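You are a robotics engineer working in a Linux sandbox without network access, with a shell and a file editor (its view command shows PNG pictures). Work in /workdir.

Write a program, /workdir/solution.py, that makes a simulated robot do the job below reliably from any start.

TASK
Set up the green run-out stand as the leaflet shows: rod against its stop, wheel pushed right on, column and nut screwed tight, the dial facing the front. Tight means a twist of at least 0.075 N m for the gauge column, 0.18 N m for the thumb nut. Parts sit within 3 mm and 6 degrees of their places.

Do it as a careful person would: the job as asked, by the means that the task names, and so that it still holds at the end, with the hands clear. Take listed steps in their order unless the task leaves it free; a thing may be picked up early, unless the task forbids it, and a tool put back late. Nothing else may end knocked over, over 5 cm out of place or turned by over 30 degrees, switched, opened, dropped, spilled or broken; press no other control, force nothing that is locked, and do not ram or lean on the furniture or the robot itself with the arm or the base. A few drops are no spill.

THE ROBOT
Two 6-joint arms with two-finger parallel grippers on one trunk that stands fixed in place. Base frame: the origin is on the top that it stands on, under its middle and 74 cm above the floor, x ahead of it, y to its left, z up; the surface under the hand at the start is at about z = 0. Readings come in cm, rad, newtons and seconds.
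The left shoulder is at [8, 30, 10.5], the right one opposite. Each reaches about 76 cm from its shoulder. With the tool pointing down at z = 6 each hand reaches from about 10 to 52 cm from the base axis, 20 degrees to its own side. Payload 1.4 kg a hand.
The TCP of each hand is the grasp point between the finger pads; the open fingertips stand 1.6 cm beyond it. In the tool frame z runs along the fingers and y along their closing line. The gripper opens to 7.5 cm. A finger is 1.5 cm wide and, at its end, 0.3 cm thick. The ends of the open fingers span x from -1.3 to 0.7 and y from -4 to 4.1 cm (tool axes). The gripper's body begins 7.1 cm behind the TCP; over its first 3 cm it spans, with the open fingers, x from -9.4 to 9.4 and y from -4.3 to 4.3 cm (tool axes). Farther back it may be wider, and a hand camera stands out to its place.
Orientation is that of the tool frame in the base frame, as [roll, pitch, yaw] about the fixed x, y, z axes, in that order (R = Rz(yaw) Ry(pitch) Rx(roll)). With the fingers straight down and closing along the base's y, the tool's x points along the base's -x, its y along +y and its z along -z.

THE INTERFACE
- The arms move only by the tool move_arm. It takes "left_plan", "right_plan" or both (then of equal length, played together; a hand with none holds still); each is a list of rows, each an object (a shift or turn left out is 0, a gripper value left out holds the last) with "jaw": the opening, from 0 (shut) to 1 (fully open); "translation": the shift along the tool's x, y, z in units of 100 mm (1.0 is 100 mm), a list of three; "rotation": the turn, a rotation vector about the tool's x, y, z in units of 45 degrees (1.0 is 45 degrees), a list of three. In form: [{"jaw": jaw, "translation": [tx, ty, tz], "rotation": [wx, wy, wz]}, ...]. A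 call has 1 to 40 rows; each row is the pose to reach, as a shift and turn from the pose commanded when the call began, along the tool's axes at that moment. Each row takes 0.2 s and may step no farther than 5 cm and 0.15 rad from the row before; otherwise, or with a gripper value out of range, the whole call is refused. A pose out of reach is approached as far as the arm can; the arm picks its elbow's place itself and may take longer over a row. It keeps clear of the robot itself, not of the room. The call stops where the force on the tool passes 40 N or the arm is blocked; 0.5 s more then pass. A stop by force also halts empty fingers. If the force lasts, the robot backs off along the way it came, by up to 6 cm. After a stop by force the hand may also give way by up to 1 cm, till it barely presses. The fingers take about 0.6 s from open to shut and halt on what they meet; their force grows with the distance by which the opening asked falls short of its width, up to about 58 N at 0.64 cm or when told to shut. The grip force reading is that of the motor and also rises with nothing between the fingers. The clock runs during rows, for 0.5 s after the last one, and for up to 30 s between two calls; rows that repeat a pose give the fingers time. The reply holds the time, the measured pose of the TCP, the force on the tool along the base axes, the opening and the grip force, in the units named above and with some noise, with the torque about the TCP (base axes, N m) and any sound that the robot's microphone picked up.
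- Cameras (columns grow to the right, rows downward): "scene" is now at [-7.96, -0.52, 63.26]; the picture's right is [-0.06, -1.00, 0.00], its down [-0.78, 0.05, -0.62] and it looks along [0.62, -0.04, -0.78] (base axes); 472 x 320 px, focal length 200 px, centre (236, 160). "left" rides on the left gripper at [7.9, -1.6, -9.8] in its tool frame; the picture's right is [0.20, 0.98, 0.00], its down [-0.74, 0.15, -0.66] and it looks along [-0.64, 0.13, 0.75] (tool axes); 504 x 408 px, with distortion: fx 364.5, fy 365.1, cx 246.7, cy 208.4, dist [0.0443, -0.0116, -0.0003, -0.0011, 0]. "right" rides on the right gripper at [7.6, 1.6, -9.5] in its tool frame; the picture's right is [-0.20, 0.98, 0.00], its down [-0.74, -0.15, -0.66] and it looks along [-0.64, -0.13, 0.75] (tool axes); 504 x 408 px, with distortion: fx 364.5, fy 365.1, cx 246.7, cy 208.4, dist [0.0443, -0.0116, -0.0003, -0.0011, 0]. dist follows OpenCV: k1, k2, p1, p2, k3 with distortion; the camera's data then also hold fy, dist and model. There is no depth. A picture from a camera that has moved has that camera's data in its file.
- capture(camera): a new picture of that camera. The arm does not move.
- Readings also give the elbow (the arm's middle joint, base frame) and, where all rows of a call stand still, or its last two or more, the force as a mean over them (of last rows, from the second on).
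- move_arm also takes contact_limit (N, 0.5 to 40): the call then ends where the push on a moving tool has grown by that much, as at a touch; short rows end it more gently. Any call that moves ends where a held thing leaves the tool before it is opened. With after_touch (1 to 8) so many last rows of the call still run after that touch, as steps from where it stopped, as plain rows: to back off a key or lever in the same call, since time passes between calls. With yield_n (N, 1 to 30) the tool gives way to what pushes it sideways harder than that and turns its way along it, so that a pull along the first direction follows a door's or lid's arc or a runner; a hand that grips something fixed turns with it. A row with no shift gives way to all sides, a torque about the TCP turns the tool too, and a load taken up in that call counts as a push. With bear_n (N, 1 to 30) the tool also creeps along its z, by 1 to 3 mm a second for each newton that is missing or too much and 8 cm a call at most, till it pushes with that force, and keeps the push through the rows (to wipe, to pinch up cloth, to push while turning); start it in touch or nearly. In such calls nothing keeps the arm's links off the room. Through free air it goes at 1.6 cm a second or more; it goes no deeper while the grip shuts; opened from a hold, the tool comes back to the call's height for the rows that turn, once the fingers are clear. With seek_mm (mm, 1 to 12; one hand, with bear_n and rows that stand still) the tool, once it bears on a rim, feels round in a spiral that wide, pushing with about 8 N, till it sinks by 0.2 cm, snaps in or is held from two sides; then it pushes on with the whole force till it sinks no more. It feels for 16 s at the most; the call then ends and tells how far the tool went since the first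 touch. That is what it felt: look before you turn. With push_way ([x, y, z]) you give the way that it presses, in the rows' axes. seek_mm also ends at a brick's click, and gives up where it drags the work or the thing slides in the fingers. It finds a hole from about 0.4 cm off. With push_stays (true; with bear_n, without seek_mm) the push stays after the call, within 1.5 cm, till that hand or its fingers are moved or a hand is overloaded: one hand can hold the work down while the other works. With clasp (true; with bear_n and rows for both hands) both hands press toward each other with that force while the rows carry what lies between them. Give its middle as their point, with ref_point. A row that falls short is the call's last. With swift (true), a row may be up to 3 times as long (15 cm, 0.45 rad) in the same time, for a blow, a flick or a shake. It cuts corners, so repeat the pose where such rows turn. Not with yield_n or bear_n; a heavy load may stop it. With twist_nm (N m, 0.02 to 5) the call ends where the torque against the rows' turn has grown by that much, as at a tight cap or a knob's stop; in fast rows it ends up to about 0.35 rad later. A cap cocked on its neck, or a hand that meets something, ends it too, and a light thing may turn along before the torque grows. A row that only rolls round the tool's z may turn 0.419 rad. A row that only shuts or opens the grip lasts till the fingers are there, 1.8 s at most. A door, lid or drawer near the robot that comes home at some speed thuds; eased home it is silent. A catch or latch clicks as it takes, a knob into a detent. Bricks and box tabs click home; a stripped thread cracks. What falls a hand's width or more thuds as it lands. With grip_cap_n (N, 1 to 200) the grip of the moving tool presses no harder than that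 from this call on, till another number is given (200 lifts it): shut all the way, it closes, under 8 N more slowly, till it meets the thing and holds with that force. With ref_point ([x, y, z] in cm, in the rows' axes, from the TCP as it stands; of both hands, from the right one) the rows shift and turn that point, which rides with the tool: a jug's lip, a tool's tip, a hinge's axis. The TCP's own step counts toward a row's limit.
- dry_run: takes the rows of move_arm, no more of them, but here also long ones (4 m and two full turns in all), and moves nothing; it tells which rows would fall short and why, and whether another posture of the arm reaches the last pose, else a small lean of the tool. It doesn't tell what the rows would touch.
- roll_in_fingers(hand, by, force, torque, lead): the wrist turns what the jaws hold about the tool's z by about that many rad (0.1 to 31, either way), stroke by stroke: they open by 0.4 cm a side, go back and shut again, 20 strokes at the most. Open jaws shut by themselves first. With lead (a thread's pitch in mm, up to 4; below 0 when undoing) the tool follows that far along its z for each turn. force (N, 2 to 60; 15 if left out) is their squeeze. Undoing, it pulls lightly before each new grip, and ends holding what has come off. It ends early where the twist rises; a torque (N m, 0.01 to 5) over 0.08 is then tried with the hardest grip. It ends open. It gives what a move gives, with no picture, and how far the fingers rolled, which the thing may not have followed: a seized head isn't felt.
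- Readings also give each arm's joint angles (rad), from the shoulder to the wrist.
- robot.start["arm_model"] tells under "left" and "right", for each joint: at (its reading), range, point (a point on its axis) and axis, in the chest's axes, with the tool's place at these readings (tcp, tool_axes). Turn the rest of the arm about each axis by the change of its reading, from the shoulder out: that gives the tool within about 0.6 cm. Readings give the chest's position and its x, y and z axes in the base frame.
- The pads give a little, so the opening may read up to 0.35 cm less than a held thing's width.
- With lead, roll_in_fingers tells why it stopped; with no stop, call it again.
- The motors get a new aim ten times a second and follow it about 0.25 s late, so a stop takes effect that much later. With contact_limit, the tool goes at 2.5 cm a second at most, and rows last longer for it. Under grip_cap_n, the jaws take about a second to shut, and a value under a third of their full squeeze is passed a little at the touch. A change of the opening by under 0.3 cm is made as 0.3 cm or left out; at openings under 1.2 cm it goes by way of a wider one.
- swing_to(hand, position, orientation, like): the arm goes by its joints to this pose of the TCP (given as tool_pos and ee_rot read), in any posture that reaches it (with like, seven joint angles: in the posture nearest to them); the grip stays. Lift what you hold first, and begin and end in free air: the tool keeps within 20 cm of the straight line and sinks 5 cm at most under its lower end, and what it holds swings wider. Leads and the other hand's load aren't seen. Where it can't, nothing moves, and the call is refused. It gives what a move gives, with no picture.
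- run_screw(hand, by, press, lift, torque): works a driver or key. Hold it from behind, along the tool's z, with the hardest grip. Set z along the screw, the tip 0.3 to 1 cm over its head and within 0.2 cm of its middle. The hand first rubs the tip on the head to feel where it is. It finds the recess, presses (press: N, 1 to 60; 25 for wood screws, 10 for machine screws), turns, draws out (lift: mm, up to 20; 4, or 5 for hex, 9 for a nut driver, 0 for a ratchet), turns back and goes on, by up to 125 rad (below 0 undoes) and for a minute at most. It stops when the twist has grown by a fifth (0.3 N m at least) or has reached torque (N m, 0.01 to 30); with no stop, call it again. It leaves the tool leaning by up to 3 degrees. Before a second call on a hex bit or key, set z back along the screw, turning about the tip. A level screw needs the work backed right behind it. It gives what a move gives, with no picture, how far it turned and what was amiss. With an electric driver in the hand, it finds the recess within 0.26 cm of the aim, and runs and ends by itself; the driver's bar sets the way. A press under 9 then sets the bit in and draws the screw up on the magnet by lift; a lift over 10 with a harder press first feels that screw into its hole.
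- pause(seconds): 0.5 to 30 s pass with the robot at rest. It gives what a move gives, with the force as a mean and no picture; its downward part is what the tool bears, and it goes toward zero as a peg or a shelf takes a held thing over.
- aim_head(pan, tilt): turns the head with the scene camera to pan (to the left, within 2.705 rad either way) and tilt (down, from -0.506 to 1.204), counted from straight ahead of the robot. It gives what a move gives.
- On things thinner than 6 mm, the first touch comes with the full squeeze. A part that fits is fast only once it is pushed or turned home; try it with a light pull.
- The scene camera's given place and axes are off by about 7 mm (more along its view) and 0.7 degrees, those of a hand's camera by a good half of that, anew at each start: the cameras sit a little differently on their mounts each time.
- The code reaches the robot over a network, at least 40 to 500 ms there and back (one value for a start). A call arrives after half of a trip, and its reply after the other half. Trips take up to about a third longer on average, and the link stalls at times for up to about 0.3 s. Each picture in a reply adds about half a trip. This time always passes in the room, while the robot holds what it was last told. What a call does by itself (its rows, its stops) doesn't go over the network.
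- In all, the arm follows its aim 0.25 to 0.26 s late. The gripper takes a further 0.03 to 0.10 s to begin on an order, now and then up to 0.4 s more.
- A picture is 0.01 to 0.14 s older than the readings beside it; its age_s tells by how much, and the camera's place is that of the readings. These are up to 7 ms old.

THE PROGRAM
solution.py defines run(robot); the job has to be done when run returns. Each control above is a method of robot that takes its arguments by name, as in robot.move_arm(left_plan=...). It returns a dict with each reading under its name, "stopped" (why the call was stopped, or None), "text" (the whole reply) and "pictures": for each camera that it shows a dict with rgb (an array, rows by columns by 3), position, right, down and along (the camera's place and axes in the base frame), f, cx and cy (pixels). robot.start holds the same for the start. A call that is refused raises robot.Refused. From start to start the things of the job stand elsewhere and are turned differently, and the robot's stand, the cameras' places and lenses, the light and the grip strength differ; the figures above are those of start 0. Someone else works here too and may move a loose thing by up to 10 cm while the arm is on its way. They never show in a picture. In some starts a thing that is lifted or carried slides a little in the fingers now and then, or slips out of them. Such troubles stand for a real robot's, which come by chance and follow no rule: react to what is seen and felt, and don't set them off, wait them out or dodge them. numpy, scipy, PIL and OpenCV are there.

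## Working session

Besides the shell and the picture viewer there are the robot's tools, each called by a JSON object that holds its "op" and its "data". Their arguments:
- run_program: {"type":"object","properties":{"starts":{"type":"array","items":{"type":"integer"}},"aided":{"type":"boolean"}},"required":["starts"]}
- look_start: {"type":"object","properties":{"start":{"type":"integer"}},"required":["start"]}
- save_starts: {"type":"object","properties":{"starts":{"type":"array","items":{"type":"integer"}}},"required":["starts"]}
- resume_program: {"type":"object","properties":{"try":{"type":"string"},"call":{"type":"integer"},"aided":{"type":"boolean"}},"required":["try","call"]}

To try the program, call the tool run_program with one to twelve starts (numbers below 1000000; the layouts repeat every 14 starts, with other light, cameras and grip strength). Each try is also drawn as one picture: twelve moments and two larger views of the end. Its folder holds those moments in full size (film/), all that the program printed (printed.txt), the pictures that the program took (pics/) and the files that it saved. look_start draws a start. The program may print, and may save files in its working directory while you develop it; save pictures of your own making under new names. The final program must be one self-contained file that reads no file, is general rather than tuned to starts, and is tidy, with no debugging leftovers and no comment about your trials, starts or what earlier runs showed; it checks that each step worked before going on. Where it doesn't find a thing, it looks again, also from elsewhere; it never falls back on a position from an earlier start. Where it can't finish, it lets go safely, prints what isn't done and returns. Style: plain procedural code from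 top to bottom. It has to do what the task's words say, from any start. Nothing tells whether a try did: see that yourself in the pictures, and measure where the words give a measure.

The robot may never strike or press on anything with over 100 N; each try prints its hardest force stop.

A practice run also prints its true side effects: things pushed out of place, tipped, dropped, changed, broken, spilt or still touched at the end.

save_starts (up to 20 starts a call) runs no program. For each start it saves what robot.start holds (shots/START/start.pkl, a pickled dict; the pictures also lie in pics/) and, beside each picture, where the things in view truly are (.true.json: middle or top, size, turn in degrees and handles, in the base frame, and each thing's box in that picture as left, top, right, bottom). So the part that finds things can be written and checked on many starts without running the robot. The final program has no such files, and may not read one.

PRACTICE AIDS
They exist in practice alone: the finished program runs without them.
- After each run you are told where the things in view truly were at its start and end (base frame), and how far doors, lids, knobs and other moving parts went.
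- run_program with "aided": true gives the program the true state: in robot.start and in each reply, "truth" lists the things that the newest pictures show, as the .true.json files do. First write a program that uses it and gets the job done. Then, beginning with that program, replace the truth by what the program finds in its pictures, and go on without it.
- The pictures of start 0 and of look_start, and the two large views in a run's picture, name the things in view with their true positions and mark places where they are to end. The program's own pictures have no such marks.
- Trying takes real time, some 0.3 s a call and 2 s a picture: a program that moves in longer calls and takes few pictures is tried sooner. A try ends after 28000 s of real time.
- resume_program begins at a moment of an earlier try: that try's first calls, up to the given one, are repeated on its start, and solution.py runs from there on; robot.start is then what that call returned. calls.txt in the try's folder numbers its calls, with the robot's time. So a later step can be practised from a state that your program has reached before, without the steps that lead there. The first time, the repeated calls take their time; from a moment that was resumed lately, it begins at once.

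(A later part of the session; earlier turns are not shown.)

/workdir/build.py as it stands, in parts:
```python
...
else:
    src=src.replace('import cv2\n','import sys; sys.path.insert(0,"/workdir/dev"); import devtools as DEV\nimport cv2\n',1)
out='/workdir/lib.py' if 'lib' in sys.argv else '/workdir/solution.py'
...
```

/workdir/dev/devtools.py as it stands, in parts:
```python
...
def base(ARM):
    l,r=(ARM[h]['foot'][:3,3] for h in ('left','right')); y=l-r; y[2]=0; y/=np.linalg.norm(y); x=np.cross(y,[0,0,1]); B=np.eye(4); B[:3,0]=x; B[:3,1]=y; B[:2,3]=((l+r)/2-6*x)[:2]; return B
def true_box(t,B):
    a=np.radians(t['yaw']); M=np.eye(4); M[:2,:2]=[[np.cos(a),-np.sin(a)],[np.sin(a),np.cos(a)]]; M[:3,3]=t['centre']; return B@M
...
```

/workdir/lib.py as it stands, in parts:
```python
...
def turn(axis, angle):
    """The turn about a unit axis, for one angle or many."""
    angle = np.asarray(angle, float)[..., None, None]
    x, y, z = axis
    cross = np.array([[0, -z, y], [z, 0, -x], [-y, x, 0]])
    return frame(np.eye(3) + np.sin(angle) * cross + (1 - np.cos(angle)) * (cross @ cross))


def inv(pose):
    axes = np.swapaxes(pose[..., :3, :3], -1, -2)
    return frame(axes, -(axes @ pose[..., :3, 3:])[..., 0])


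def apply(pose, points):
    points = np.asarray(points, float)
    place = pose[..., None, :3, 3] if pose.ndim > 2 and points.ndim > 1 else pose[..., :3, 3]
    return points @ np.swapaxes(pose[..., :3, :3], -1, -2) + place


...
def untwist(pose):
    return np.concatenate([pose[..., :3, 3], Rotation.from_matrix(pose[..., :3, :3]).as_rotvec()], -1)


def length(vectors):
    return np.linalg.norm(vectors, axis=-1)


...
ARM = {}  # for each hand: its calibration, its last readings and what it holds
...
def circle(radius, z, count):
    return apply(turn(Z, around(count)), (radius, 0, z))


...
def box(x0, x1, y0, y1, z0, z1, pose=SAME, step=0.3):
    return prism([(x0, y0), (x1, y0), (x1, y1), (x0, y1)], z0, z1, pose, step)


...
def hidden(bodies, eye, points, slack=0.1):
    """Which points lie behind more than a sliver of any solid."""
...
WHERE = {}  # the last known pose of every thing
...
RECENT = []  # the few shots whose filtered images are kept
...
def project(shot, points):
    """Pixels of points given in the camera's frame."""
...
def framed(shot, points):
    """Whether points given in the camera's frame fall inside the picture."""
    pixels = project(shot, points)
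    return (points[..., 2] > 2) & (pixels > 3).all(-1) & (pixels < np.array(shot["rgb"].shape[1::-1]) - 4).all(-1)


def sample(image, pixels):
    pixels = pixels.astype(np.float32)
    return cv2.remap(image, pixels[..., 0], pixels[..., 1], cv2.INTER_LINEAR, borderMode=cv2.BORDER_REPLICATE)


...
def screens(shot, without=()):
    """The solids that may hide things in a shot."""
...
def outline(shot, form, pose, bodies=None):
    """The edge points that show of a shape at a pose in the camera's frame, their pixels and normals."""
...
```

{"op": "run_program", "data": {"starts": [0,1,2,3], "aided": true}}

```text
start 0: the program ran to its end; ended at 369 s after 189 calls; force stops 0; side effects: none; picture: runs/009_start0/film.png
truly, at the start (base frame, cm): dowelled vee block middle [16.1, 18.8, 2.3], turned 64.0 degrees; dowelled vee block middle [27.0, 30.6, 2.3], turned 95.0 degrees; end stop middle [38.2, -38.0, 3.7], turned -84.0 degrees; test rod middle [44.4, 32.6, 3.2], turned -79.0 degrees; turning wheel middle [38.5, 27.4, 4.2], turned -79.0 degrees; height sleeve middle [47.4, -17.2, 2.5], turned -88.0 degrees; gauge arm middle [43.7, -28.8, 0.7], turned -90.0 degrees; dial gauge middle [40.0, -13.8, 3.2], turned -112.0 degrees; gauge column middle [16.2, -24.1, 0.9], turned -147.0 degrees; thumb nut middle [29.5, -28.2, 0.8], turned 48.0 degrees; cradle board middle [40.9, 31.9, 1.6], turned -79.0 degrees; gauge board middle [42.2, -37.6, 2.8], turned -84.0 degrees; leaflet middle [62.4, 2.1, 13.3], turned -90.0 degrees
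truly, at the end (base frame, cm): dowelled vee block middle [16.1, 18.8, 2.3], turned 64.0 degrees; dowelled vee block middle [27.0, 30.6, 2.3], turned 95.0 degrees; end stop middle [38.2, -38.0, 3.7], turned -84.0 degrees; test rod middle [44.4, 32.6, 3.2], turned -79.0 degrees; turning wheel middle [38.5, 27.4, 4.2], turned -79.0 degrees; height sleeve middle [47.4, -17.2, 2.5], turned -88.0 degrees; gauge arm middle [43.7, -28.8, 0.7], turned -90.0 degrees; dial gauge middle [40.0, -13.8, 3.2], turned -112.0 degrees; gauge column middle [16.2, -24.1, 0.9], turned -147.0 degrees; thumb nut middle [29.5, -28.2, 0.8], turned 48.0 degrees; gauge board middle [42.2, -37.6, 2.8], turned -84.0 degrees; cradle board middle [40.9, 31.9, 1.6], turned -79.0 degrees

start 1: the program ran to its end; ended at 309 s after 159 calls; force stops 0; side effects: none; picture: runs/009_start1/film.png
truly, at the start (base frame, cm): dowelled vee block middle [17.0, 8.3, 2.3], turned 19.0 degrees; dowelled vee block middle [15.3, 20.5, 2.3], turned 17.0 degrees; end stop middle [41.6, -22.6, 3.7], turned -122.0 degrees; test rod middle [43.2, 38.0, 3.2], turned -101.0 degrees; turning wheel middle [35.8, 35.4, 4.2], turned -101.0 degrees; height sleeve middle [7.8, -15.4, 2.5], turned 155.0 degrees; gauge arm middle [20.0, -5.7, 0.7], turned -12.0 degrees; dial gauge middle [51.4, -35.6, 2.6], turned 23.0 degrees; gauge column middle [29.8, -28.3, 1.0], turned 42.0 degrees; thumb nut middle [28.2, -17.7, 0.8], turned -93.0 degrees; gauge board middle [44.9, -24.7, 2.8], turned -122.0 degrees; cradle board middle [39.8, 38.7, 1.6], turned -101.0 degrees; leaflet middle [61.4, 11.0, 13.3], turned -89.0 degrees
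truly, at the end (base frame, cm): dowelled vee block middle [17.0, 8.3, 2.3], turned 19.0 degrees; dowelled vee block middle [15.3, 20.5, 2.3], turned 17.0 degrees; end stop middle [41.6, -22.6, 3.7], turned -122.0 degrees; test rod middle [43.2, 38.0, 3.2], turned -101.0 degrees; turning wheel middle [35.8, 35.4, 4.2], turned -101.0 degrees; height sleeve middle [7.8, -15.4, 2.5], turned 155.0 degrees; gauge arm middle [20.0, -5.7, 0.7], turned -12.0 degrees; dial gauge middle [51.4, -35.6, 2.6], turned 23.0 degrees; gauge column middle [29.8, -28.3, 1.0], turned 42.0 degrees; thumb nut middle [28.2, -17.7, 0.8], turned -93.0 degrees; gauge board middle [44.9, -24.7, 2.8], turned -122.0 degrees; cradle board middle [39.8, 38.7, 1.6], turned -101.0 degrees; leaflet middle [61.4, 11.0, 13.3], turned -89.0 degrees

start 2: the program ran to its end; ended at 328 s after 180 calls; force stops 0; side effects: none; picture: runs/009_start2/film.png
truly, at the start (base frame, cm): dowelled vee block middle [54.0, 42.7, 2.3], turned 150.0 degrees; dowelled vee block middle [15.8, 49.3, 2.3], turned 4.0 degrees; end stop middle [29.2, -22.0, 3.7], turned -86.0 degrees; test rod middle [39.3, 44.8, 3.2], turned -83.0 degrees; turning wheel middle [33.2, 40.0, 4.2], turned -83.0 degrees; height sleeve middle [31.0, -30.1, 2.5], turned -89.0 degrees; gauge arm middle [43.1, -0.8, 0.7], turned -1.0 degrees; dial gauge middle [37.8, -12.3, 1.0], turned -136.0 degrees; gauge column middle [12.0, -6.7, 0.9], turned 172.0 degrees; thumb nut middle [22.3, -15.1, 0.8], turned -105.0 degrees; gauge board middle [33.2, -21.7, 2.8], turned -86.0 degrees; cradle board middle [35.9, 44.4, 1.6], turned -83.0 degrees; leaflet middle [56.9, 10.6, 13.3], turned -90.0 degrees
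truly, at the end (base frame, cm): dowelled vee block middle [54.0, 42.7, 2.3], turned 150.0 degrees; dowelled vee block middle [15.8, 49.3, 2.3], turned 4.0 degrees; end stop middle [29.2, -22.0, 3.7], turned -86.0 degrees; test rod middle [39.3, 44.8, 3.2], turned -83.0 degrees; turning wheel middle [33.2, 40.0, 4.2], turned -83.0 degrees; height sleeve middle [31.0, -30.1, 2.5], turned -89.0 degrees; gauge arm middle [43.1, -0.8, 0.7], turned -1.0 degrees; dial gauge middle [37.8, -12.3, 1.0], turned -136.0 degrees; gauge column middle [12.0, -6.7, 0.9], turned 172.0 degrees; thumb nut middle [22.3, -15.1, 0.8], turned -105.0 degrees; gauge board middle [33.2, -21.7, 2.8], turned -86.0 degrees; cradle board middle [35.9, 44.4, 1.6], turned -83.0 degrees; leaflet middle [56.9, 10.6, 13.3], turned -90.0 degrees

start 3: the program ran to its end; ended at 331 s after 172 calls; force stops 0; side effects: none; picture: runs/009_start3/film.png
truly, at the start (base frame, cm): dowelled vee block middle [13.5, 11.9, 2.3], turned 40.0 degrees; dowelled vee block middle [14.9, 20.2, 2.3], turned -67.0 degrees; end stop middle [44.4, -34.4, 3.6], turned -121.0 degrees; test rod middle [41.0, 27.9, 3.2], turned -72.0 degrees; turning wheel middle [35.9, 22.0, 4.2], turned -72.0 degrees; height sleeve middle [41.2, -41.9, 2.5], turned 176.0 degrees; gauge arm middle [12.2, -10.2, 0.7], turned -139.0 degrees; dial gauge middle [47.8, -6.7, 1.4], turned 111.0 degrees; gauge column middle [18.7, -34.5, 0.9], turned -140.0 degrees; thumb nut middle [19.7, -19.5, 0.8], turned -73.0 degrees; cradle board middle [37.7, 26.8, 1.6], turned -72.0 degrees; gauge board middle [46.5, -32.3, 2.8], turned -75.0 degrees; leaflet middle [62.7, -3.5, 13.3], turned -89.0 degrees
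truly, at the end (base frame, cm): dowelled vee block middle [13.5, 11.9, 2.3], turned 40.0 degrees; dowelled vee block middle [14.9, 20.2, 2.3], turned -67.0 degrees; end stop middle [44.4, -34.4, 3.6], turned -121.0 degrees; test rod middle [41.0, 27.9, 3.2], turned -72.0 degrees; turning wheel middle [35.9, 22.0, 4.2], turned -72.0 degrees; height sleeve middle [41.2, -41.9, 2.5], turned 176.0 degrees; gauge arm middle [12.2, -10.2, 0.7], turned -139.0 degrees; dial gauge middle [47.8, -6.7, 1.4], turned 111.0 degrees; gauge column middle [18.7, -34.5, 0.9], turned -140.0 degrees; thumb nut middle [19.7, -19.5, 0.8], turned -73.0 degrees; cradle board middle [37.7, 26.8, 1.6], turned -72.0 degrees; gauge board middle [46.5, -32.3, 2.8], turned -75.0 degrees
```

{"op": "run_program", "data": {"starts": [4,5,6,7,8], "aided": true}}

```text
start 4: the program ran to its end; ended at 330 s after 185 calls; force stops 0; side effects: none; picture: runs/010_start4/film.png
truly, at the start (base frame, cm): test rod middle [47.4, 11.9, 3.2], turned -101.0 degrees; leaflet middle [56.4, -28.6, 13.3], turned -88.0 degrees; cradle board middle [44.0, 12.5, 1.6], turned -101.0 degrees
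truly, at the end (base frame, cm): test rod middle [47.4, 11.9, 3.2], turned -101.0 degrees; turning wheel middle [40.1, 9.2, 4.2], turned -101.0 degrees; leaflet middle [56.4, -28.6, 13.3], turned -88.0 degrees; cradle board middle [44.0, 12.5, 1.6], turned -101.0 degrees; gauge board middle [43.0, -58.7, 2.8], turned -109.0 degrees

start 5: the program ran to its end; ended at 399 s after 185 calls; force stops 0; side effects: none; picture: runs/010_start5/film.png
truly, at the start (base frame, cm): end stop middle [45.1, -21.8, 3.6], turned 141.0 degrees; test rod middle [40.9, 47.1, 3.2], turned -115.0 degrees; gauge board middle [47.1, -22.9, 2.8], turned -104.0 degrees; cradle board middle [37.7, 48.5, 1.6], turned -115.0 degrees; leaflet middle [60.0, 5.8, 13.3], turned -93.0 degrees
truly, at the end (base frame, cm): test rod middle [40.9, 47.1, 3.2], turned -115.0 degrees; turning wheel middle [33.1, 46.3, 4.2], turned -115.0 degrees; cradle board middle [37.7, 48.5, 1.6], turned -115.0 degrees; leaflet middle [60.0, 5.8, 13.3], turned -93.0 degrees

start 6: the program ran to its end; ended at 375 s after 173 calls; force stops 0; side effects: none; picture: runs/010_start6/film.png
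truly, at the start (base frame, cm): dowelled vee block middle [19.0, 14.9, 2.3], turned 166.0 degrees; dowelled vee block middle [29.3, 41.5, 2.3], turned -22.0 degrees; end stop middle [28.1, -39.1, 3.7], turned -89.0 degrees; test rod middle [41.6, 25.5, 3.2], turned -96.0 degrees; turning wheel middle [34.6, 22.2, 4.2], turned -96.0 degrees; height sleeve middle [38.3, -27.4, 2.5], turned 89.0 degrees; gauge arm middle [48.3, 9.5, 0.7], turned -4.0 degrees; dial gauge middle [46.2, -31.6, 1.0], turned 153.0 degrees; gauge column middle [20.7, -20.0, 5.1], turned -110.0 degrees; thumb nut middle [24.5, -28.8, 0.8], turned -33.0 degrees; cradle board middle [38.2, 25.8, 1.6], turned -96.0 degrees; gauge board middle [32.1, -39.1, 2.8], turned -89.0 degrees; leaflet middle [62.2, -5.6, 13.3], turned -90.0 degrees
truly, at the end (base frame, cm): dowelled vee block middle [19.0, 14.9, 2.3], turned 166.0 degrees; dowelled vee block middle [29.3, 41.5, 2.3], turned -22.0 degrees; end stop middle [28.1, -39.1, 3.7], turned -89.0 degrees; test rod middle [41.6, 25.5, 3.2], turned -96.0 degrees; turning wheel middle [34.6, 22.2, 4.2], turned -96.0 degrees; height sleeve middle [38.3, -27.4, 2.5], turned 89.0 degrees; gauge arm middle [48.3, 9.5, 0.7], turned -4.0 degrees; dial gauge middle [46.2, -31.6, 1.0], turned 153.0 degrees; gauge column middle [20.7, -20.0, 5.1], turned -110.0 degrees; thumb nut middle [24.5, -28.8, 0.8], turned -33.0 degrees; cradle board middle [38.2, 25.8, 1.6], turned -96.0 degrees; gauge board middle [32.1, -39.1, 2.8], turned -89.0 degrees

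start 7: the program ran to its end; ended at 340 s after 191 calls; force stops 0; side effects: none; picture: runs/010_start7/film.png
truly, at the start (base frame, cm): dowelled vee block middle [47.6, 9.9, 2.3], turned -155.0 degrees; dowelled vee block middle [14.5, 0.5, 2.3], turned 64.0 degrees; end stop middle [36.1, -34.3, 3.7], turned -80.0 degrees; test rod middle [32.2, 32.5, 3.2], turned -78.0 degrees; turning wheel middle [26.5, 27.1, 4.2], turned -78.0 degrees; height sleeve middle [29.5, -31.0, 2.5], turned -172.0 degrees; gauge arm middle [41.1, -20.3, 0.7], turned -81.0 degrees; dial gauge middle [37.3, -19.6, 2.4], turned 58.0 degrees; gauge column middle [14.2, -23.0, 0.9], turned -137.0 degrees; thumb nut middle [19.9, -7.2, 0.8], turned 99.0 degrees; gauge board middle [40.1, -33.7, 2.8], turned -80.0 degrees; cradle board middle [28.8, 31.7, 1.6], turned -78.0 degrees; leaflet middle [62.2, 1.4, 13.3], turned -90.0 degrees
truly, at the end (base frame, cm): dowelled vee block middle [47.6, 9.9, 2.3], turned -155.0 degrees; dowelled vee block middle [14.5, 0.5, 2.3], turned 64.0 degrees; end stop middle [36.1, -34.3, 3.7], turned -80.0 degrees; test rod middle [32.2, 32.5, 3.2], turned -78.0 degrees; turning wheel middle [26.5, 27.1, 4.2], turned -78.0 degrees; height sleeve middle [29.5, -31.0, 2.5], turned -172.0 degrees; gauge arm middle [41.1, -20.3, 0.7], turned -81.0 degrees; dial gauge middle [37.3, -19.6, 2.4], turned 58.0 degrees; gauge column middle [14.2, -23.0, 0.9], turned -137.0 degrees; thumb nut middle [19.9, -7.2, 0.8], turned 99.0 degrees; cradle board middle [28.8, 31.7, 1.6], turned -78.0 degrees; gauge board middle [40.1, -33.7, 2.8], turned -80.0 degrees

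start 8: the program ran to its end; ended at 348 s after 186 calls; force stops 0; side effects: none; picture: runs/010_start8/film.png
truly, at the start (base frame, cm): dowelled vee block middle [6.5, 10.1, 2.3], turned -65.0 degrees; dowelled vee block middle [16.6, 32.5, 2.3], turned 101.0 degrees; end stop middle [28.4, -34.1, 3.7], turned -96.0 degrees; test rod middle [46.9, 38.5, 3.2], turned -74.0 degrees; turning wheel middle [41.6, 32.8, 4.2], turned -74.0 degrees; height sleeve middle [43.8, -29.8, 2.5], turned -85.0 degrees; gauge arm middle [37.4, -18.2, 0.7], turned -88.0 degrees; dial gauge middle [45.7, -18.5, 2.1], turned 142.0 degrees; gauge column middle [27.6, -26.5, 5.1], turned -114.0 degrees; thumb nut middle [15.5, -14.5, 0.8], turned -52.0 degrees; cradle board middle [43.6, 37.5, 1.6], turned -74.0 degrees; gauge board middle [32.4, -34.5, 2.8], turned -96.0 degrees; leaflet middle [60.3, -4.2, 13.3], turned -93.0 degrees
truly, at the end (base frame, cm): dowelled vee block middle [6.5, 10.1, 2.3], turned -65.0 degrees; dowelled vee block middle [16.6, 32.5, 2.3], turned 101.0 degrees; end stop middle [28.4, -34.1, 3.7], turned -96.0 degrees; test rod middle [46.9, 38.5, 3.2], turned -74.0 degrees; turning wheel middle [41.6, 32.8, 4.2], turned -74.0 degrees; height sleeve middle [43.8, -29.8, 2.5], turned -85.0 degrees; gauge arm middle [37.4, -18.2, 0.7], turned -88.0 degrees; dial gauge middle [45.7, -18.5, 2.1], turned 142.0 degrees; gauge column middle [27.6, -26.5, 5.1], turned -114.0 degrees; thumb nut middle [15.5, -14.5, 0.8], turned -52.0 degrees; gauge board middle [32.4, -34.5, 2.8], turned -96.0 degrees; cradle board middle [43.6, 37.5, 1.6], turned -74.0 degrees; leaflet middle [60.3, -4.2, 13.3], turned -93.0 degrees
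```

{"op": "run_program", "data": {"starts": [9,10,11,12,13], "aided": true}}

```text
start 9: the program ran to its end; ended at 388 s after 229 calls; force stops 0; side effects: none; picture: runs/011_start9/film.png
truly, at the start (base frame, cm): dowelled vee block middle [47.2, -1.1, 2.3], turned -164.0 degrees; dowelled vee block middle [22.4, 39.3, 2.3], turned -158.0 degrees; end stop middle [30.8, -35.8, 3.6], turned 89.0 degrees; test rod middle [49.6, 31.2, 3.2], turned -98.0 degrees; turning wheel middle [42.4, 28.2, 4.2], turned -98.0 degrees; height sleeve middle [46.7, -35.4, 2.5], turned 180.0 degrees; gauge arm middle [18.6, -2.8, 0.7], turned -165.0 degrees; dial gauge middle [12.7, -24.8, 2.0], turned 106.0 degrees; gauge column middle [18.9, -20.8, 5.1], turned -73.0 degrees; thumb nut middle [17.0, -14.0, 0.8], turned -65.0 degrees; gauge board middle [36.7, -36.0, 2.8], turned -94.0 degrees; cradle board middle [46.2, 31.7, 1.6], turned -98.0 degrees; leaflet middle [62.7, -4.2, 13.3], turned -90.0 degrees
truly, at the end (base frame, cm): dowelled vee block middle [47.2, -1.1, 2.3], turned -164.0 degrees; dowelled vee block middle [22.4, 39.3, 2.3], turned -158.0 degrees; end stop middle [30.8, -35.8, 3.6], turned 89.0 degrees; test rod middle [49.6, 31.2, 3.2], turned -98.0 degrees; turning wheel middle [42.4, 28.2, 4.2], turned -98.0 degrees; height sleeve middle [46.7, -35.4, 2.5], turned 180.0 degrees; gauge arm middle [18.6, -2.8, 0.7], turned -165.0 degrees; dial gauge middle [12.7, -24.8, 2.0], turned 106.0 degrees; gauge column middle [18.9, -20.8, 5.1], turned -73.0 degrees; thumb nut middle [17.0, -14.0, 0.8], turned -65.0 degrees; gauge board middle [36.7, -36.0, 2.8], turned -94.0 degrees; cradle board middle [46.2, 31.7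, 1.6], turned -98.0 degrees

start 10: the program ran to its end; ended at 351 s after 178 calls; force stops 0; side effects: none; picture: runs/011_start10/film.png
truly, at the start (base frame, cm): dowelled vee block middle [25.0, 26.1, 2.3], turned 174.0 degrees; dowelled vee block middle [14.5, -1.7, 2.3], turned 33.0 degrees; end stop middle [32.8, -33.3, 3.7], turned -75.0 degrees; test rod middle [44.3, 35.5, 3.2], turned -89.0 degrees; turning wheel middle [37.7, 31.3, 4.2], turned -89.0 degrees; height sleeve middle [2.7, -17.1, 2.5], turned -4.0 degrees; gauge arm middle [33.9, -21.0, 0.7], turned -90.0 degrees; dial gauge middle [32.0, -26.7, 1.9], turned 7.0 degrees; gauge column middle [16.0, -21.3, 1.0], turned -135.0 degrees; thumb nut middle [15.4, -12.3, 0.8], turned -85.0 degrees; gauge board middle [36.7, -32.2, 2.8], turned -75.0 degrees; cradle board middle [40.8, 35.4, 1.6], turned -89.0 degrees; leaflet middle [54.2, -3.8, 13.3], turned -92.0 degrees
truly, at the end (base frame, cm): dowelled vee block middle [25.0, 26.1, 2.3], turned 174.0 degrees; dowelled vee block middle [14.5, -1.7, 2.3], turned 33.0 degrees; end stop middle [32.8, -33.3, 3.7], turned -75.0 degrees; test rod middle [44.3, 35.5, 3.2], turned -89.0 degrees; turning wheel middle [37.7, 31.3, 4.2], turned -89.0 degrees; height sleeve middle [2.7, -17.1, 2.5], turned -4.0 degrees; gauge arm middle [33.9, -21.0, 0.7], turned -90.0 degrees; dial gauge middle [32.0, -26.7, 1.9], turned 7.0 degrees; gauge column middle [16.0, -21.3, 1.0], turned -135.0 degrees; thumb nut middle [15.4, -12.3, 0.8], turned -85.0 degrees; gauge board middle [36.7, -32.2, 2.8], turned -75.0 degrees; cradle board middle [40.8, 35.4, 1.6], turned -89.0 degrees; leaflet middle [54.2, -3.8, 13.3], turned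 -92.0 degrees

start 11: the program ran to its end; ended at 379 s after 183 calls; force stops 0; side effects: none; picture: runs/011_start11/film.png
truly, at the start (base frame, cm): dowelled vee block middle [25.4, 37.2, 2.3], turned 97.0 degrees; dowelled vee block middle [17.7, 17.6, 2.3], turned 19.0 degrees; end stop middle [35.7, -23.9, 3.6], turned -139.0 degrees; test rod middle [41.5, 41.9, 3.2], turned -93.0 degrees; turning wheel middle [34.7, 38.2, 4.2], turned -93.0 degrees; height sleeve middle [31.1, -37.4, 2.5], turned -121.0 degrees; gauge arm middle [49.0, -28.7, 0.7], turned 3.0 degrees; dial gauge middle [45.0, -22.5, 2.1], turned -90.0 degrees; gauge column middle [17.0, -20.0, 1.0], turned -136.0 degrees; thumb nut middle [18.5, -6.6, 0.8], turned 111.0 degrees; gauge board middle [38.4, -25.5, 2.8], turned -90.0 degrees; cradle board middle [38.0, 42.0, 1.6], turned -93.0 degrees; leaflet middle [62.0, -1.7, 13.3], turned -90.0 degrees
truly, at the end (base frame, cm): dowelled vee block middle [25.4, 37.2, 2.3], turned 97.0 degrees; dowelled vee block middle [17.7, 17.6, 2.3], turned 19.0 degrees; end stop middle [35.7, -23.9, 3.6], turned -139.0 degrees; test rod middle [41.5, 41.9, 3.2], turned -93.0 degrees; turning wheel middle [34.7, 38.2, 4.2], turned -93.0 degrees; height sleeve middle [31.1, -37.4, 2.5], turned -121.0 degrees; gauge arm middle [49.0, -28.7, 0.7], turned 3.0 degrees; dial gauge middle [45.0, -22.5, 2.1], turned -90.0 degrees; gauge column middle [17.0, -20.0, 1.0], turned -136.0 degrees; thumb nut middle [18.5, -6.6, 0.8], turned 111.0 degrees; cradle board middle [38.0, 42.0, 1.6], turned -93.0 degrees; gauge board middle [38.4, -25.5, 2.8], turned -90.0 degrees

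start 12: the program ran to its end; ended at 366 s after 187 calls; force stops 0; side effects: none; picture: runs/011_start12/film.png
truly, at the start (base frame, cm): dowelled vee block middle [14.8, 57.6, 2.3], turned -127.0 degrees; dowelled vee block middle [27.6, 53.7, 2.3], turned 59.0 degrees; end stop middle [42.5, -5.3, 3.7], turned -98.0 degrees; test rod middle [42.1, 58.5, 3.2], turned -89.0 degrees; turning wheel middle [35.5, 54.4, 4.2], turned -89.0 degrees; height sleeve middle [29.1, 4.9, 2.5], turned -88.0 degrees; gauge arm middle [14.5, 16.8, 0.7], turned -152.0 degrees; dial gauge middle [11.6, -3.3, 1.0], turned -67.0 degrees; gauge column middle [20.4, -0.8, 0.9], turned -162.0 degrees; thumb nut middle [38.7, 4.1, 0.8], turned -75.0 degrees; cradle board middle [38.6, 58.4, 1.6], turned -89.0 degrees; gauge board middle [46.5, -5.8, 2.8], turned -98.0 degrees
truly, at the end (base frame, cm): dowelled vee block middle [14.8, 57.6, 2.3], turned -127.0 degrees; dowelled vee block middle [27.6, 53.7, 2.3], turned 59.0 degrees; end stop middle [42.5, -5.3, 3.7], turned -98.0 degrees; test rod middle [42.1, 58.5, 3.2], turned -89.0 degrees; turning wheel middle [35.5, 54.4, 4.2], turned -89.0 degrees; height sleeve middle [29.1, 4.9, 2.5], turned -88.0 degrees; gauge arm middle [14.5, 16.8, 0.7], turned -152.0 degrees; dial gauge middle [11.6, -3.3, 1.0], turned -67.0 degrees; gauge column middle [20.4, -0.8, 0.9], turned -162.0 degrees; thumb nut middle [38.7, 4.1, 0.8], turned -75.0 degrees; leaflet middle [57.8, 22.0, 13.3], turned -92.0 degrees; gauge board middle [46.5, -5.8, 2.8], turned -98.0 degrees; cradle board middle [38.6, 58.4, 1.6], turned -89.0 degrees

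start 13: the program ran to its end; ended at 301 s after 181 calls; force stops 0; side effects: none; picture: runs/011_start13/film.png
truly, at the start (base frame, cm): dowelled vee block middle [60.1, 17.6, 2.3], turned 2.0 degrees; dowelled vee block middle [9.2, 9.3, 2.3], turned -61.0 degrees; end stop middle [35.4, -33.0, 3.7], turned -99.0 degrees; test rod middle [39.8, 31.9, 3.2], turned -61.0 degrees; turning wheel middle [36.0, 25.2, 4.2], turned -61.0 degrees; gauge arm middle [9.3, -13.2, 0.7], turned -44.0 degrees; dial gauge middle [14.1, -31.2, 1.0], turned -23.0 degrees; gauge column middle [27.3, -33.4, 5.1], turned -73.0 degrees; thumb nut middle [34.1, -24.9, 0.8], turned -63.0 degrees; gauge board middle [39.3, -33.6, 2.8], turned -99.0 degrees; cradle board middle [36.8, 30.2, 1.6], turned -61.0 degrees; leaflet middle [60.0, -14.8, 13.3], turned -85.0 degrees
truly, at the end (base frame, cm): dowelled vee block middle [60.1, 17.6, 2.3], turned 2.0 degrees; dowelled vee block middle [9.2, 9.3, 2.3], turned -61.0 degrees; end stop middle [35.4, -33.0, 3.7], turned -99.0 degrees; test rod middle [39.8, 31.9, 3.2], turned -61.0 degrees; turning wheel middle [36.0, 25.2, 4.2], turned -61.0 degrees; height sleeve middle [29.7, -42.7, 2.5], turned -4.0 degrees; gauge arm middle [9.3, -13.2, 0.7], turned -44.0 degrees; dial gauge middle [14.1, -31.2, 1.0], turned -23.0 degrees; gauge column middle [27.3, -33.4, 5.1], turned -73.0 degrees; thumb nut middle [34.1, -24.9, 0.8], turned -63.0 degrees; gauge board middle [39.3, -33.6, 2.8], turned -99.0 degrees; cradle board middle [36.8, 30.2, 1.6], turned -61.0 degrees; leaflet middle [60.0, -14.8, 13.3], turned -85.0 degrees
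```

```bash
cd /workdir && export OMP_NUM_THREADS=1 OPENBLAS_NUM_THREADS=1 && cat > dev/data.py <<'E'
import sys,glob,pickle,numpy as np,cv2
sys.path.insert(0,'/workdir'); sys.path.insert(0,'/workdir/dev'); import lib as S, devtools as DEV
def folder(n): return [d for d in glob.glob(f'/workdir/runs/0[01][019]_start{n}') if glob.glob(d+'/close.pkl')][0]
def load(n,what='close'):
    D=pickle.load(open(f'{folder(n)}/{what}.pkl','rb')); S.ARM.clear(); S.ARM.update(D['ARM']); S.WHERE.clear(); S.WHERE['stand']=S.SAME; S.RECENT.clear()
    D['truth']=pickle.load(open(f'{folder(n)}/close.pkl','rb'))['truth'] if what!='close' else D['truth']
    D['B']=DEV.base(S.ARM); return D
def crop(s,p,half,sc,forms=()):
    u,v=S.project(s,S.apply(S.inv(s['camera']),p)); u,v=round(u),round(v)
    im=cv2.resize(cv2.getRectSubPix(s['rgb'],(2*half,2*half),(u-.5,v-.5))[:,:,::-1],None,fx=sc,fy=sc,interpolation=cv2.INTER_CUBIC).copy()
    for f,M,*b in forms:
        for q in S.outline(s,f,S.inv(s['camera'])@M,*b)[1]: cv2.circle(im,tuple(int(x) for x in ((q-(u-half,v-half)+.5)*sc-.5)*8),5,(0,0,255),-1,cv2.LINE_AA,3)
    return im[::-1,::-1].copy()
def sheet(ims,cols,fn='/workdir/tmp/a.png'):
    ims=list(ims)
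    while len(ims)%cols: ims.append(ims[0]*0)
    cv2.imwrite(fn,np.vstack([np.hstack(ims[i:i+cols]) for i in range(0,len(ims),cols)]))
E
cat > tmp/cl.py <<'E'
import sys; sys.path.insert(0,'/workdir/dev'); from data import *
name,half,sc,cols=sys.argv[1],int(sys.argv[2]),float(sys.argv[3]),int(sys.argv[4]); ims=[]
for a in sys.argv[5:]:
    n,ix=a.split(':'); D=load(int(n)); L=[s for s in D['shots'] if s['tag']==name]
    for i in map(int,ix.split(',')):
        if i<len(L):
            M=DEV.true_box(D['truth'][name],D['B']); p=S.apply(M,((10,-10,0)[i],0,0)) if name=='rod' else M[:3,3]
            ims.append(crop(L[i],p,half,sc)); cv2.putText(ims[-1],f'{n}:{i}',(3,14),0,.5,(0,0,255))
sheet(ims,cols)
E
python tmp/cl.py rod 80 2 4 0:0,1 2:0,1 3:0,1 7:0,1; cp tmp/a.png tmp/b.png;  python tmp/cl.py wheel 80 2 4 0:0,1,2 2:0,1,2 3:0,1
```

```text
(no output)
```

View /workdir/tmp/b.png

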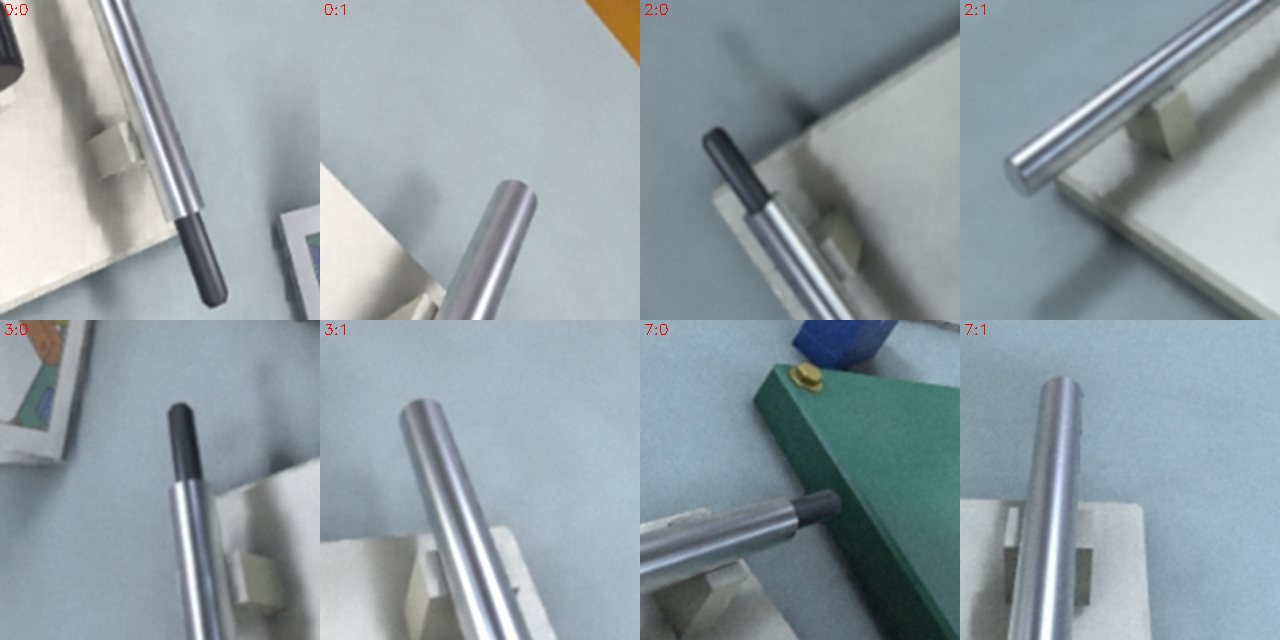

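View /workdir/tmp/a.png

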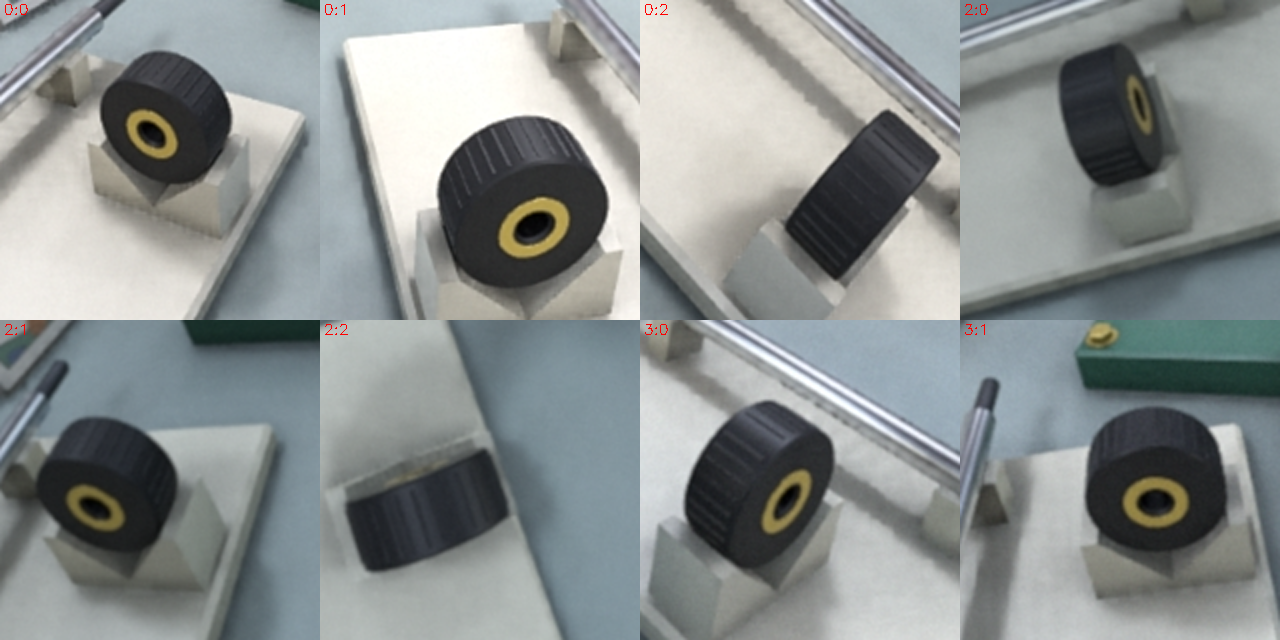

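```bash
cd /workdir && export OMP_NUM_THREADS=1 OPENBLAS_NUM_THREADS=1 && python tmp/cl.py stop 80 2 4 0:0,1 3:0,1,2 9:0,1,2; cp tmp/a.png tmp/b.png;  python tmp/cl.py column 100 1.6 4 0:0,1,2 1:0,1 13:0,1,2
```

```text
(no output)
```

View /workdir/tmp/b.png

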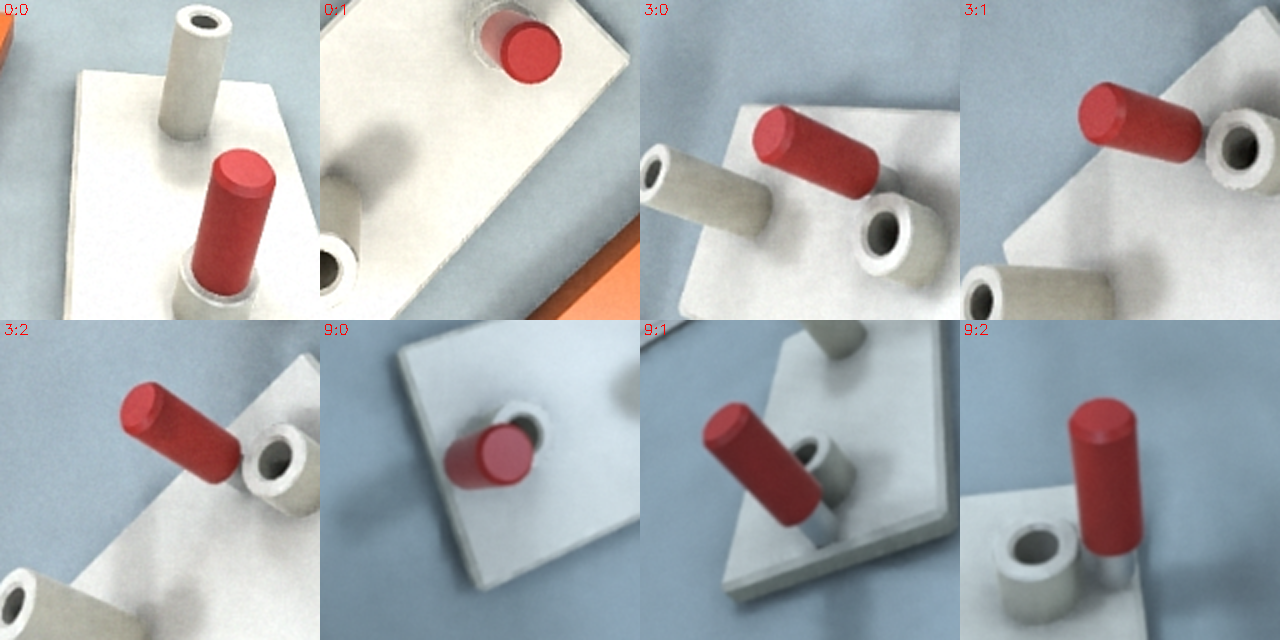

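View /workdir/tmp/a.png

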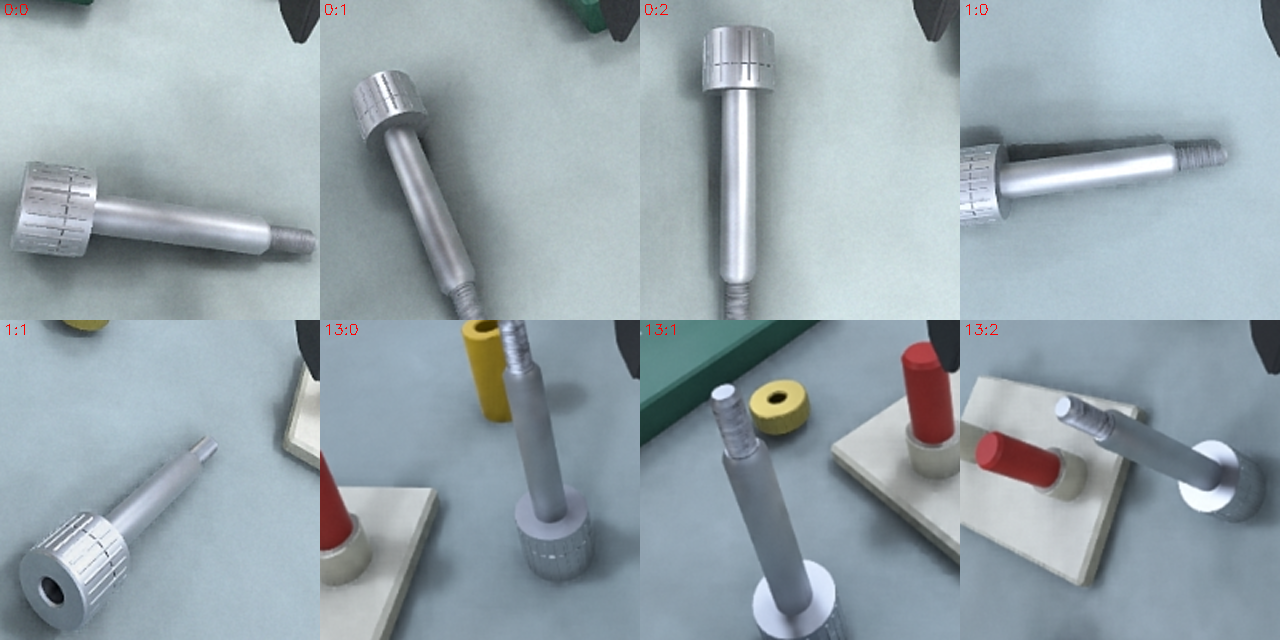

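```bash
cd /workdir && export OMP_NUM_THREADS=1 OPENBLAS_NUM_THREADS=1 && cat > tmp/t.py <<'E'
import sys; sys.path.insert(0,'/workdir/dev'); from data import *
D=load(13,'survey'); print(len(D['shots']))
M=DEV.true_box(D['truth']['leaflet'],D['B']); print(S.untwist(M))
ims=[]
for s in D['shots'][:40]:
    im=s['rgb'][:,:,::-1].copy()
    f=S.box(-21,21,-9.65,9.65,-13.3,13.2,step=1)
    for p in S.project(s,S.apply(S.inv(s['camera'])@M,f['points'])): 
        if abs(p).max()<2000: cv2.circle(im,tuple(int(x) for x in p),2,(0,0,255),-1)
    ims.append(cv2.resize(im[::-1,::-1],None,fx=.4,fy=.4,interpolation=cv2.INTER_AREA))
sheet(ims,8)
for n in range(14):
    D=load(n,'survey'); print(n,len(D['shots']),S.untwist(DEV.true_box(D['truth']['leaflet'],D['B'])).round(2), S.untwist(S.inv(D['B'])).round(2))
E
python tmp/t.py
```

```text
41
[31.283 -9.27  13.3    0.     0.    -1.448]
0 43 [32.84  8.77 13.3   0.    0.   -1.51] [29.09 -4.67 -0.    0.   -0.   -0.06]
1 41 [30.93  6.24 13.3   0.    0.   -1.53] [30.31  5.63 -0.    0.   -0.   -0.03]
2 39 [30.12 -1.3  13.3  -0.   -0.   -1.58] [26.77 11.72 -0.    0.    0.    0.01]
3 42 [34.15  0.34 13.3   0.    0.   -1.55] [28.55 -3.62 -0.    0.   -0.   -0.01]
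4 40 [27.28 -5.2  13.3   0.    0.   -1.54] [ 29.12 -23.42  -0.     0.     0.     0.  ]
5 43 [29.94 -5.65 13.3  -0.   -0.   -1.62] [30.09 11.64 -0.    0.   -0.   -0.01]
6 41 [31.7  -2.22 13.3  -0.   -0.   -1.58] [30.47 -3.73 -0.    0.    0.    0.01]
7 43 [33.29 -1.72 13.3  -0.   -0.   -1.59] [28.88  2.43 -0.    0.    0.    0.02]
8 42 [30.93 -4.15 13.3  -0.   -0.   -1.6 ] [29.47  0.64 -0.    0.   -0.   -0.02]
9 64 [33.16 -2.23 13.3  -0.   -0.   -1.59] [29.5  -2.77 -0.    0.    0.    0.02]
10 39 [28.16 -3.05 13.3   0.    0.   -1.56] [26.23  0.63 -0.    0.   -0.   -0.05]
11 44 [ 30.99 -11.17  13.3   -0.    -0.    -1.63] [30.43  7.69 -0.    0.    0.    0.06]
12 41 [27.49 -5.15 13.3  -0.   -0.   -1.61] [30.26 26.92 -0.    0.    0.    0.01]
13 41 [31.28 -9.27 13.3   0.    0.   -1.45] [29.07 -4.41 -0.    0.   -0.   -0.04]
```

View /workdir/tmp/a.png

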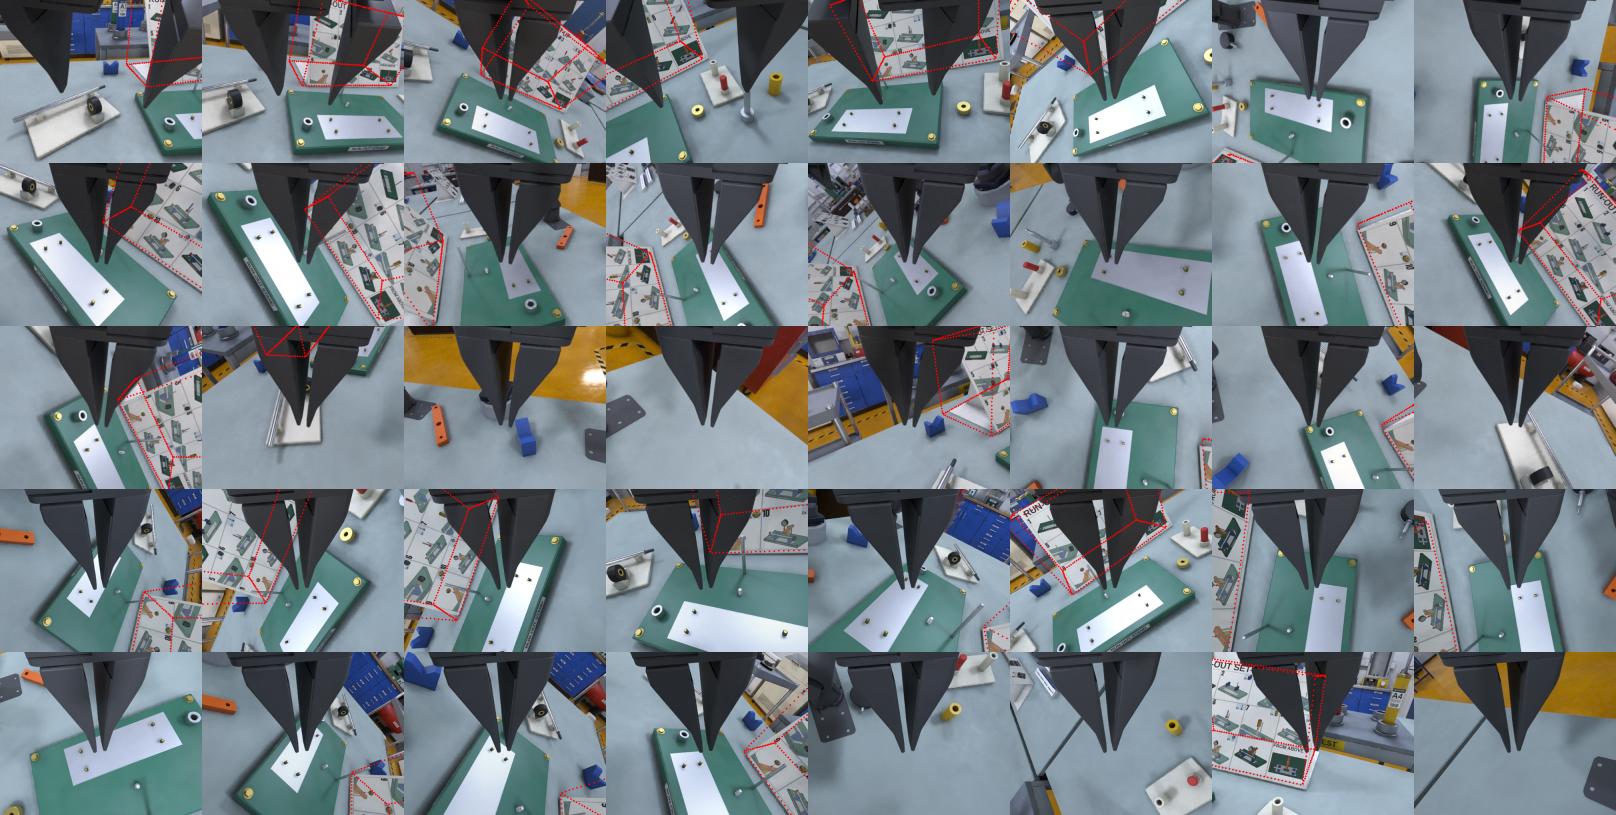

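```bash
cd /workdir && export OMP_NUM_THREADS=1 OPENBLAS_NUM_THREADS=1 && cat > tmp/t.py <<'E'
import sys; sys.path.insert(0,'/workdir/dev'); from data import *
from scipy.optimize import minimize
D=load(13,'survey'); M=DEV.true_box(D['truth']['leaflet'],D['B'])@S.turn(S.Z,np.pi/2); M[2,3]=0
sh=[s for s in D['shots'] if s.get('sighted')]; B=[S.screens(s) for s in sh]
def rect(x0,lean,yaw,st=.25,us=(-23,23),vs=(-1,34)):
    u,v=np.meshgrid(np.arange(us[1],us[0],-st),np.arange(vs[1],vs[0],-st)); P=S.apply(M@S.turn(S.Z,yaw),np.stack([x0+v*np.sin(lean),u,v*np.cos(lean)],-1).reshape(-1,3)); I=[];W=[]
    for s,b in zip(sh,B):
        L=S.apply(S.inv(s['camera']),P); ok=S.framed(s,L); ok[ok]=~S.hidden(b,s['camera'][:3,3],P[ok])
        I.append(S.sample(s['rgb'].astype(np.float32),S.project(s,L).reshape(*u.shape,2))); W.append(ok.reshape(u.shape)/S.length(L).reshape(u.shape)**2)
    I=np.array(I);W=np.array(W)[...,None]; m=(I*W).sum(0)/(W.sum(0)+1e-9); return m,((I-m)**2*W).sum()/W.sum()
r=minimize(lambda x:rect(*x,.5,(-19,19),(1,16))[1],[-9.4,.55,0],method='Nelder-Mead',options=dict(maxfev=60,initial_simplex=np.array([-9.4,.55,0])+np.r_[np.zeros((1,3)),np.diag([.5,.08,.02])])); print(r.x,r.fun)
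cv2.imwrite('tmp/a.png',np.hstack([rect(*r.x,.05)[0][:,:,::-1],cv2.resize(D['shots'][20]['rgb'][::-1,::-1,::-1],(865,700))]))
E
time python tmp/t.py
```

```text
[-11.512   0.53   -0.028] 392.7873557765955[ WARN:0@23.307] global loadsave.cpp:1063 imwrite_ Unsupported depth image for selected encoder is fallbacked to CV_8U.

real	0m23.450s
user	0m18.579s
sys	0m4.851s
```

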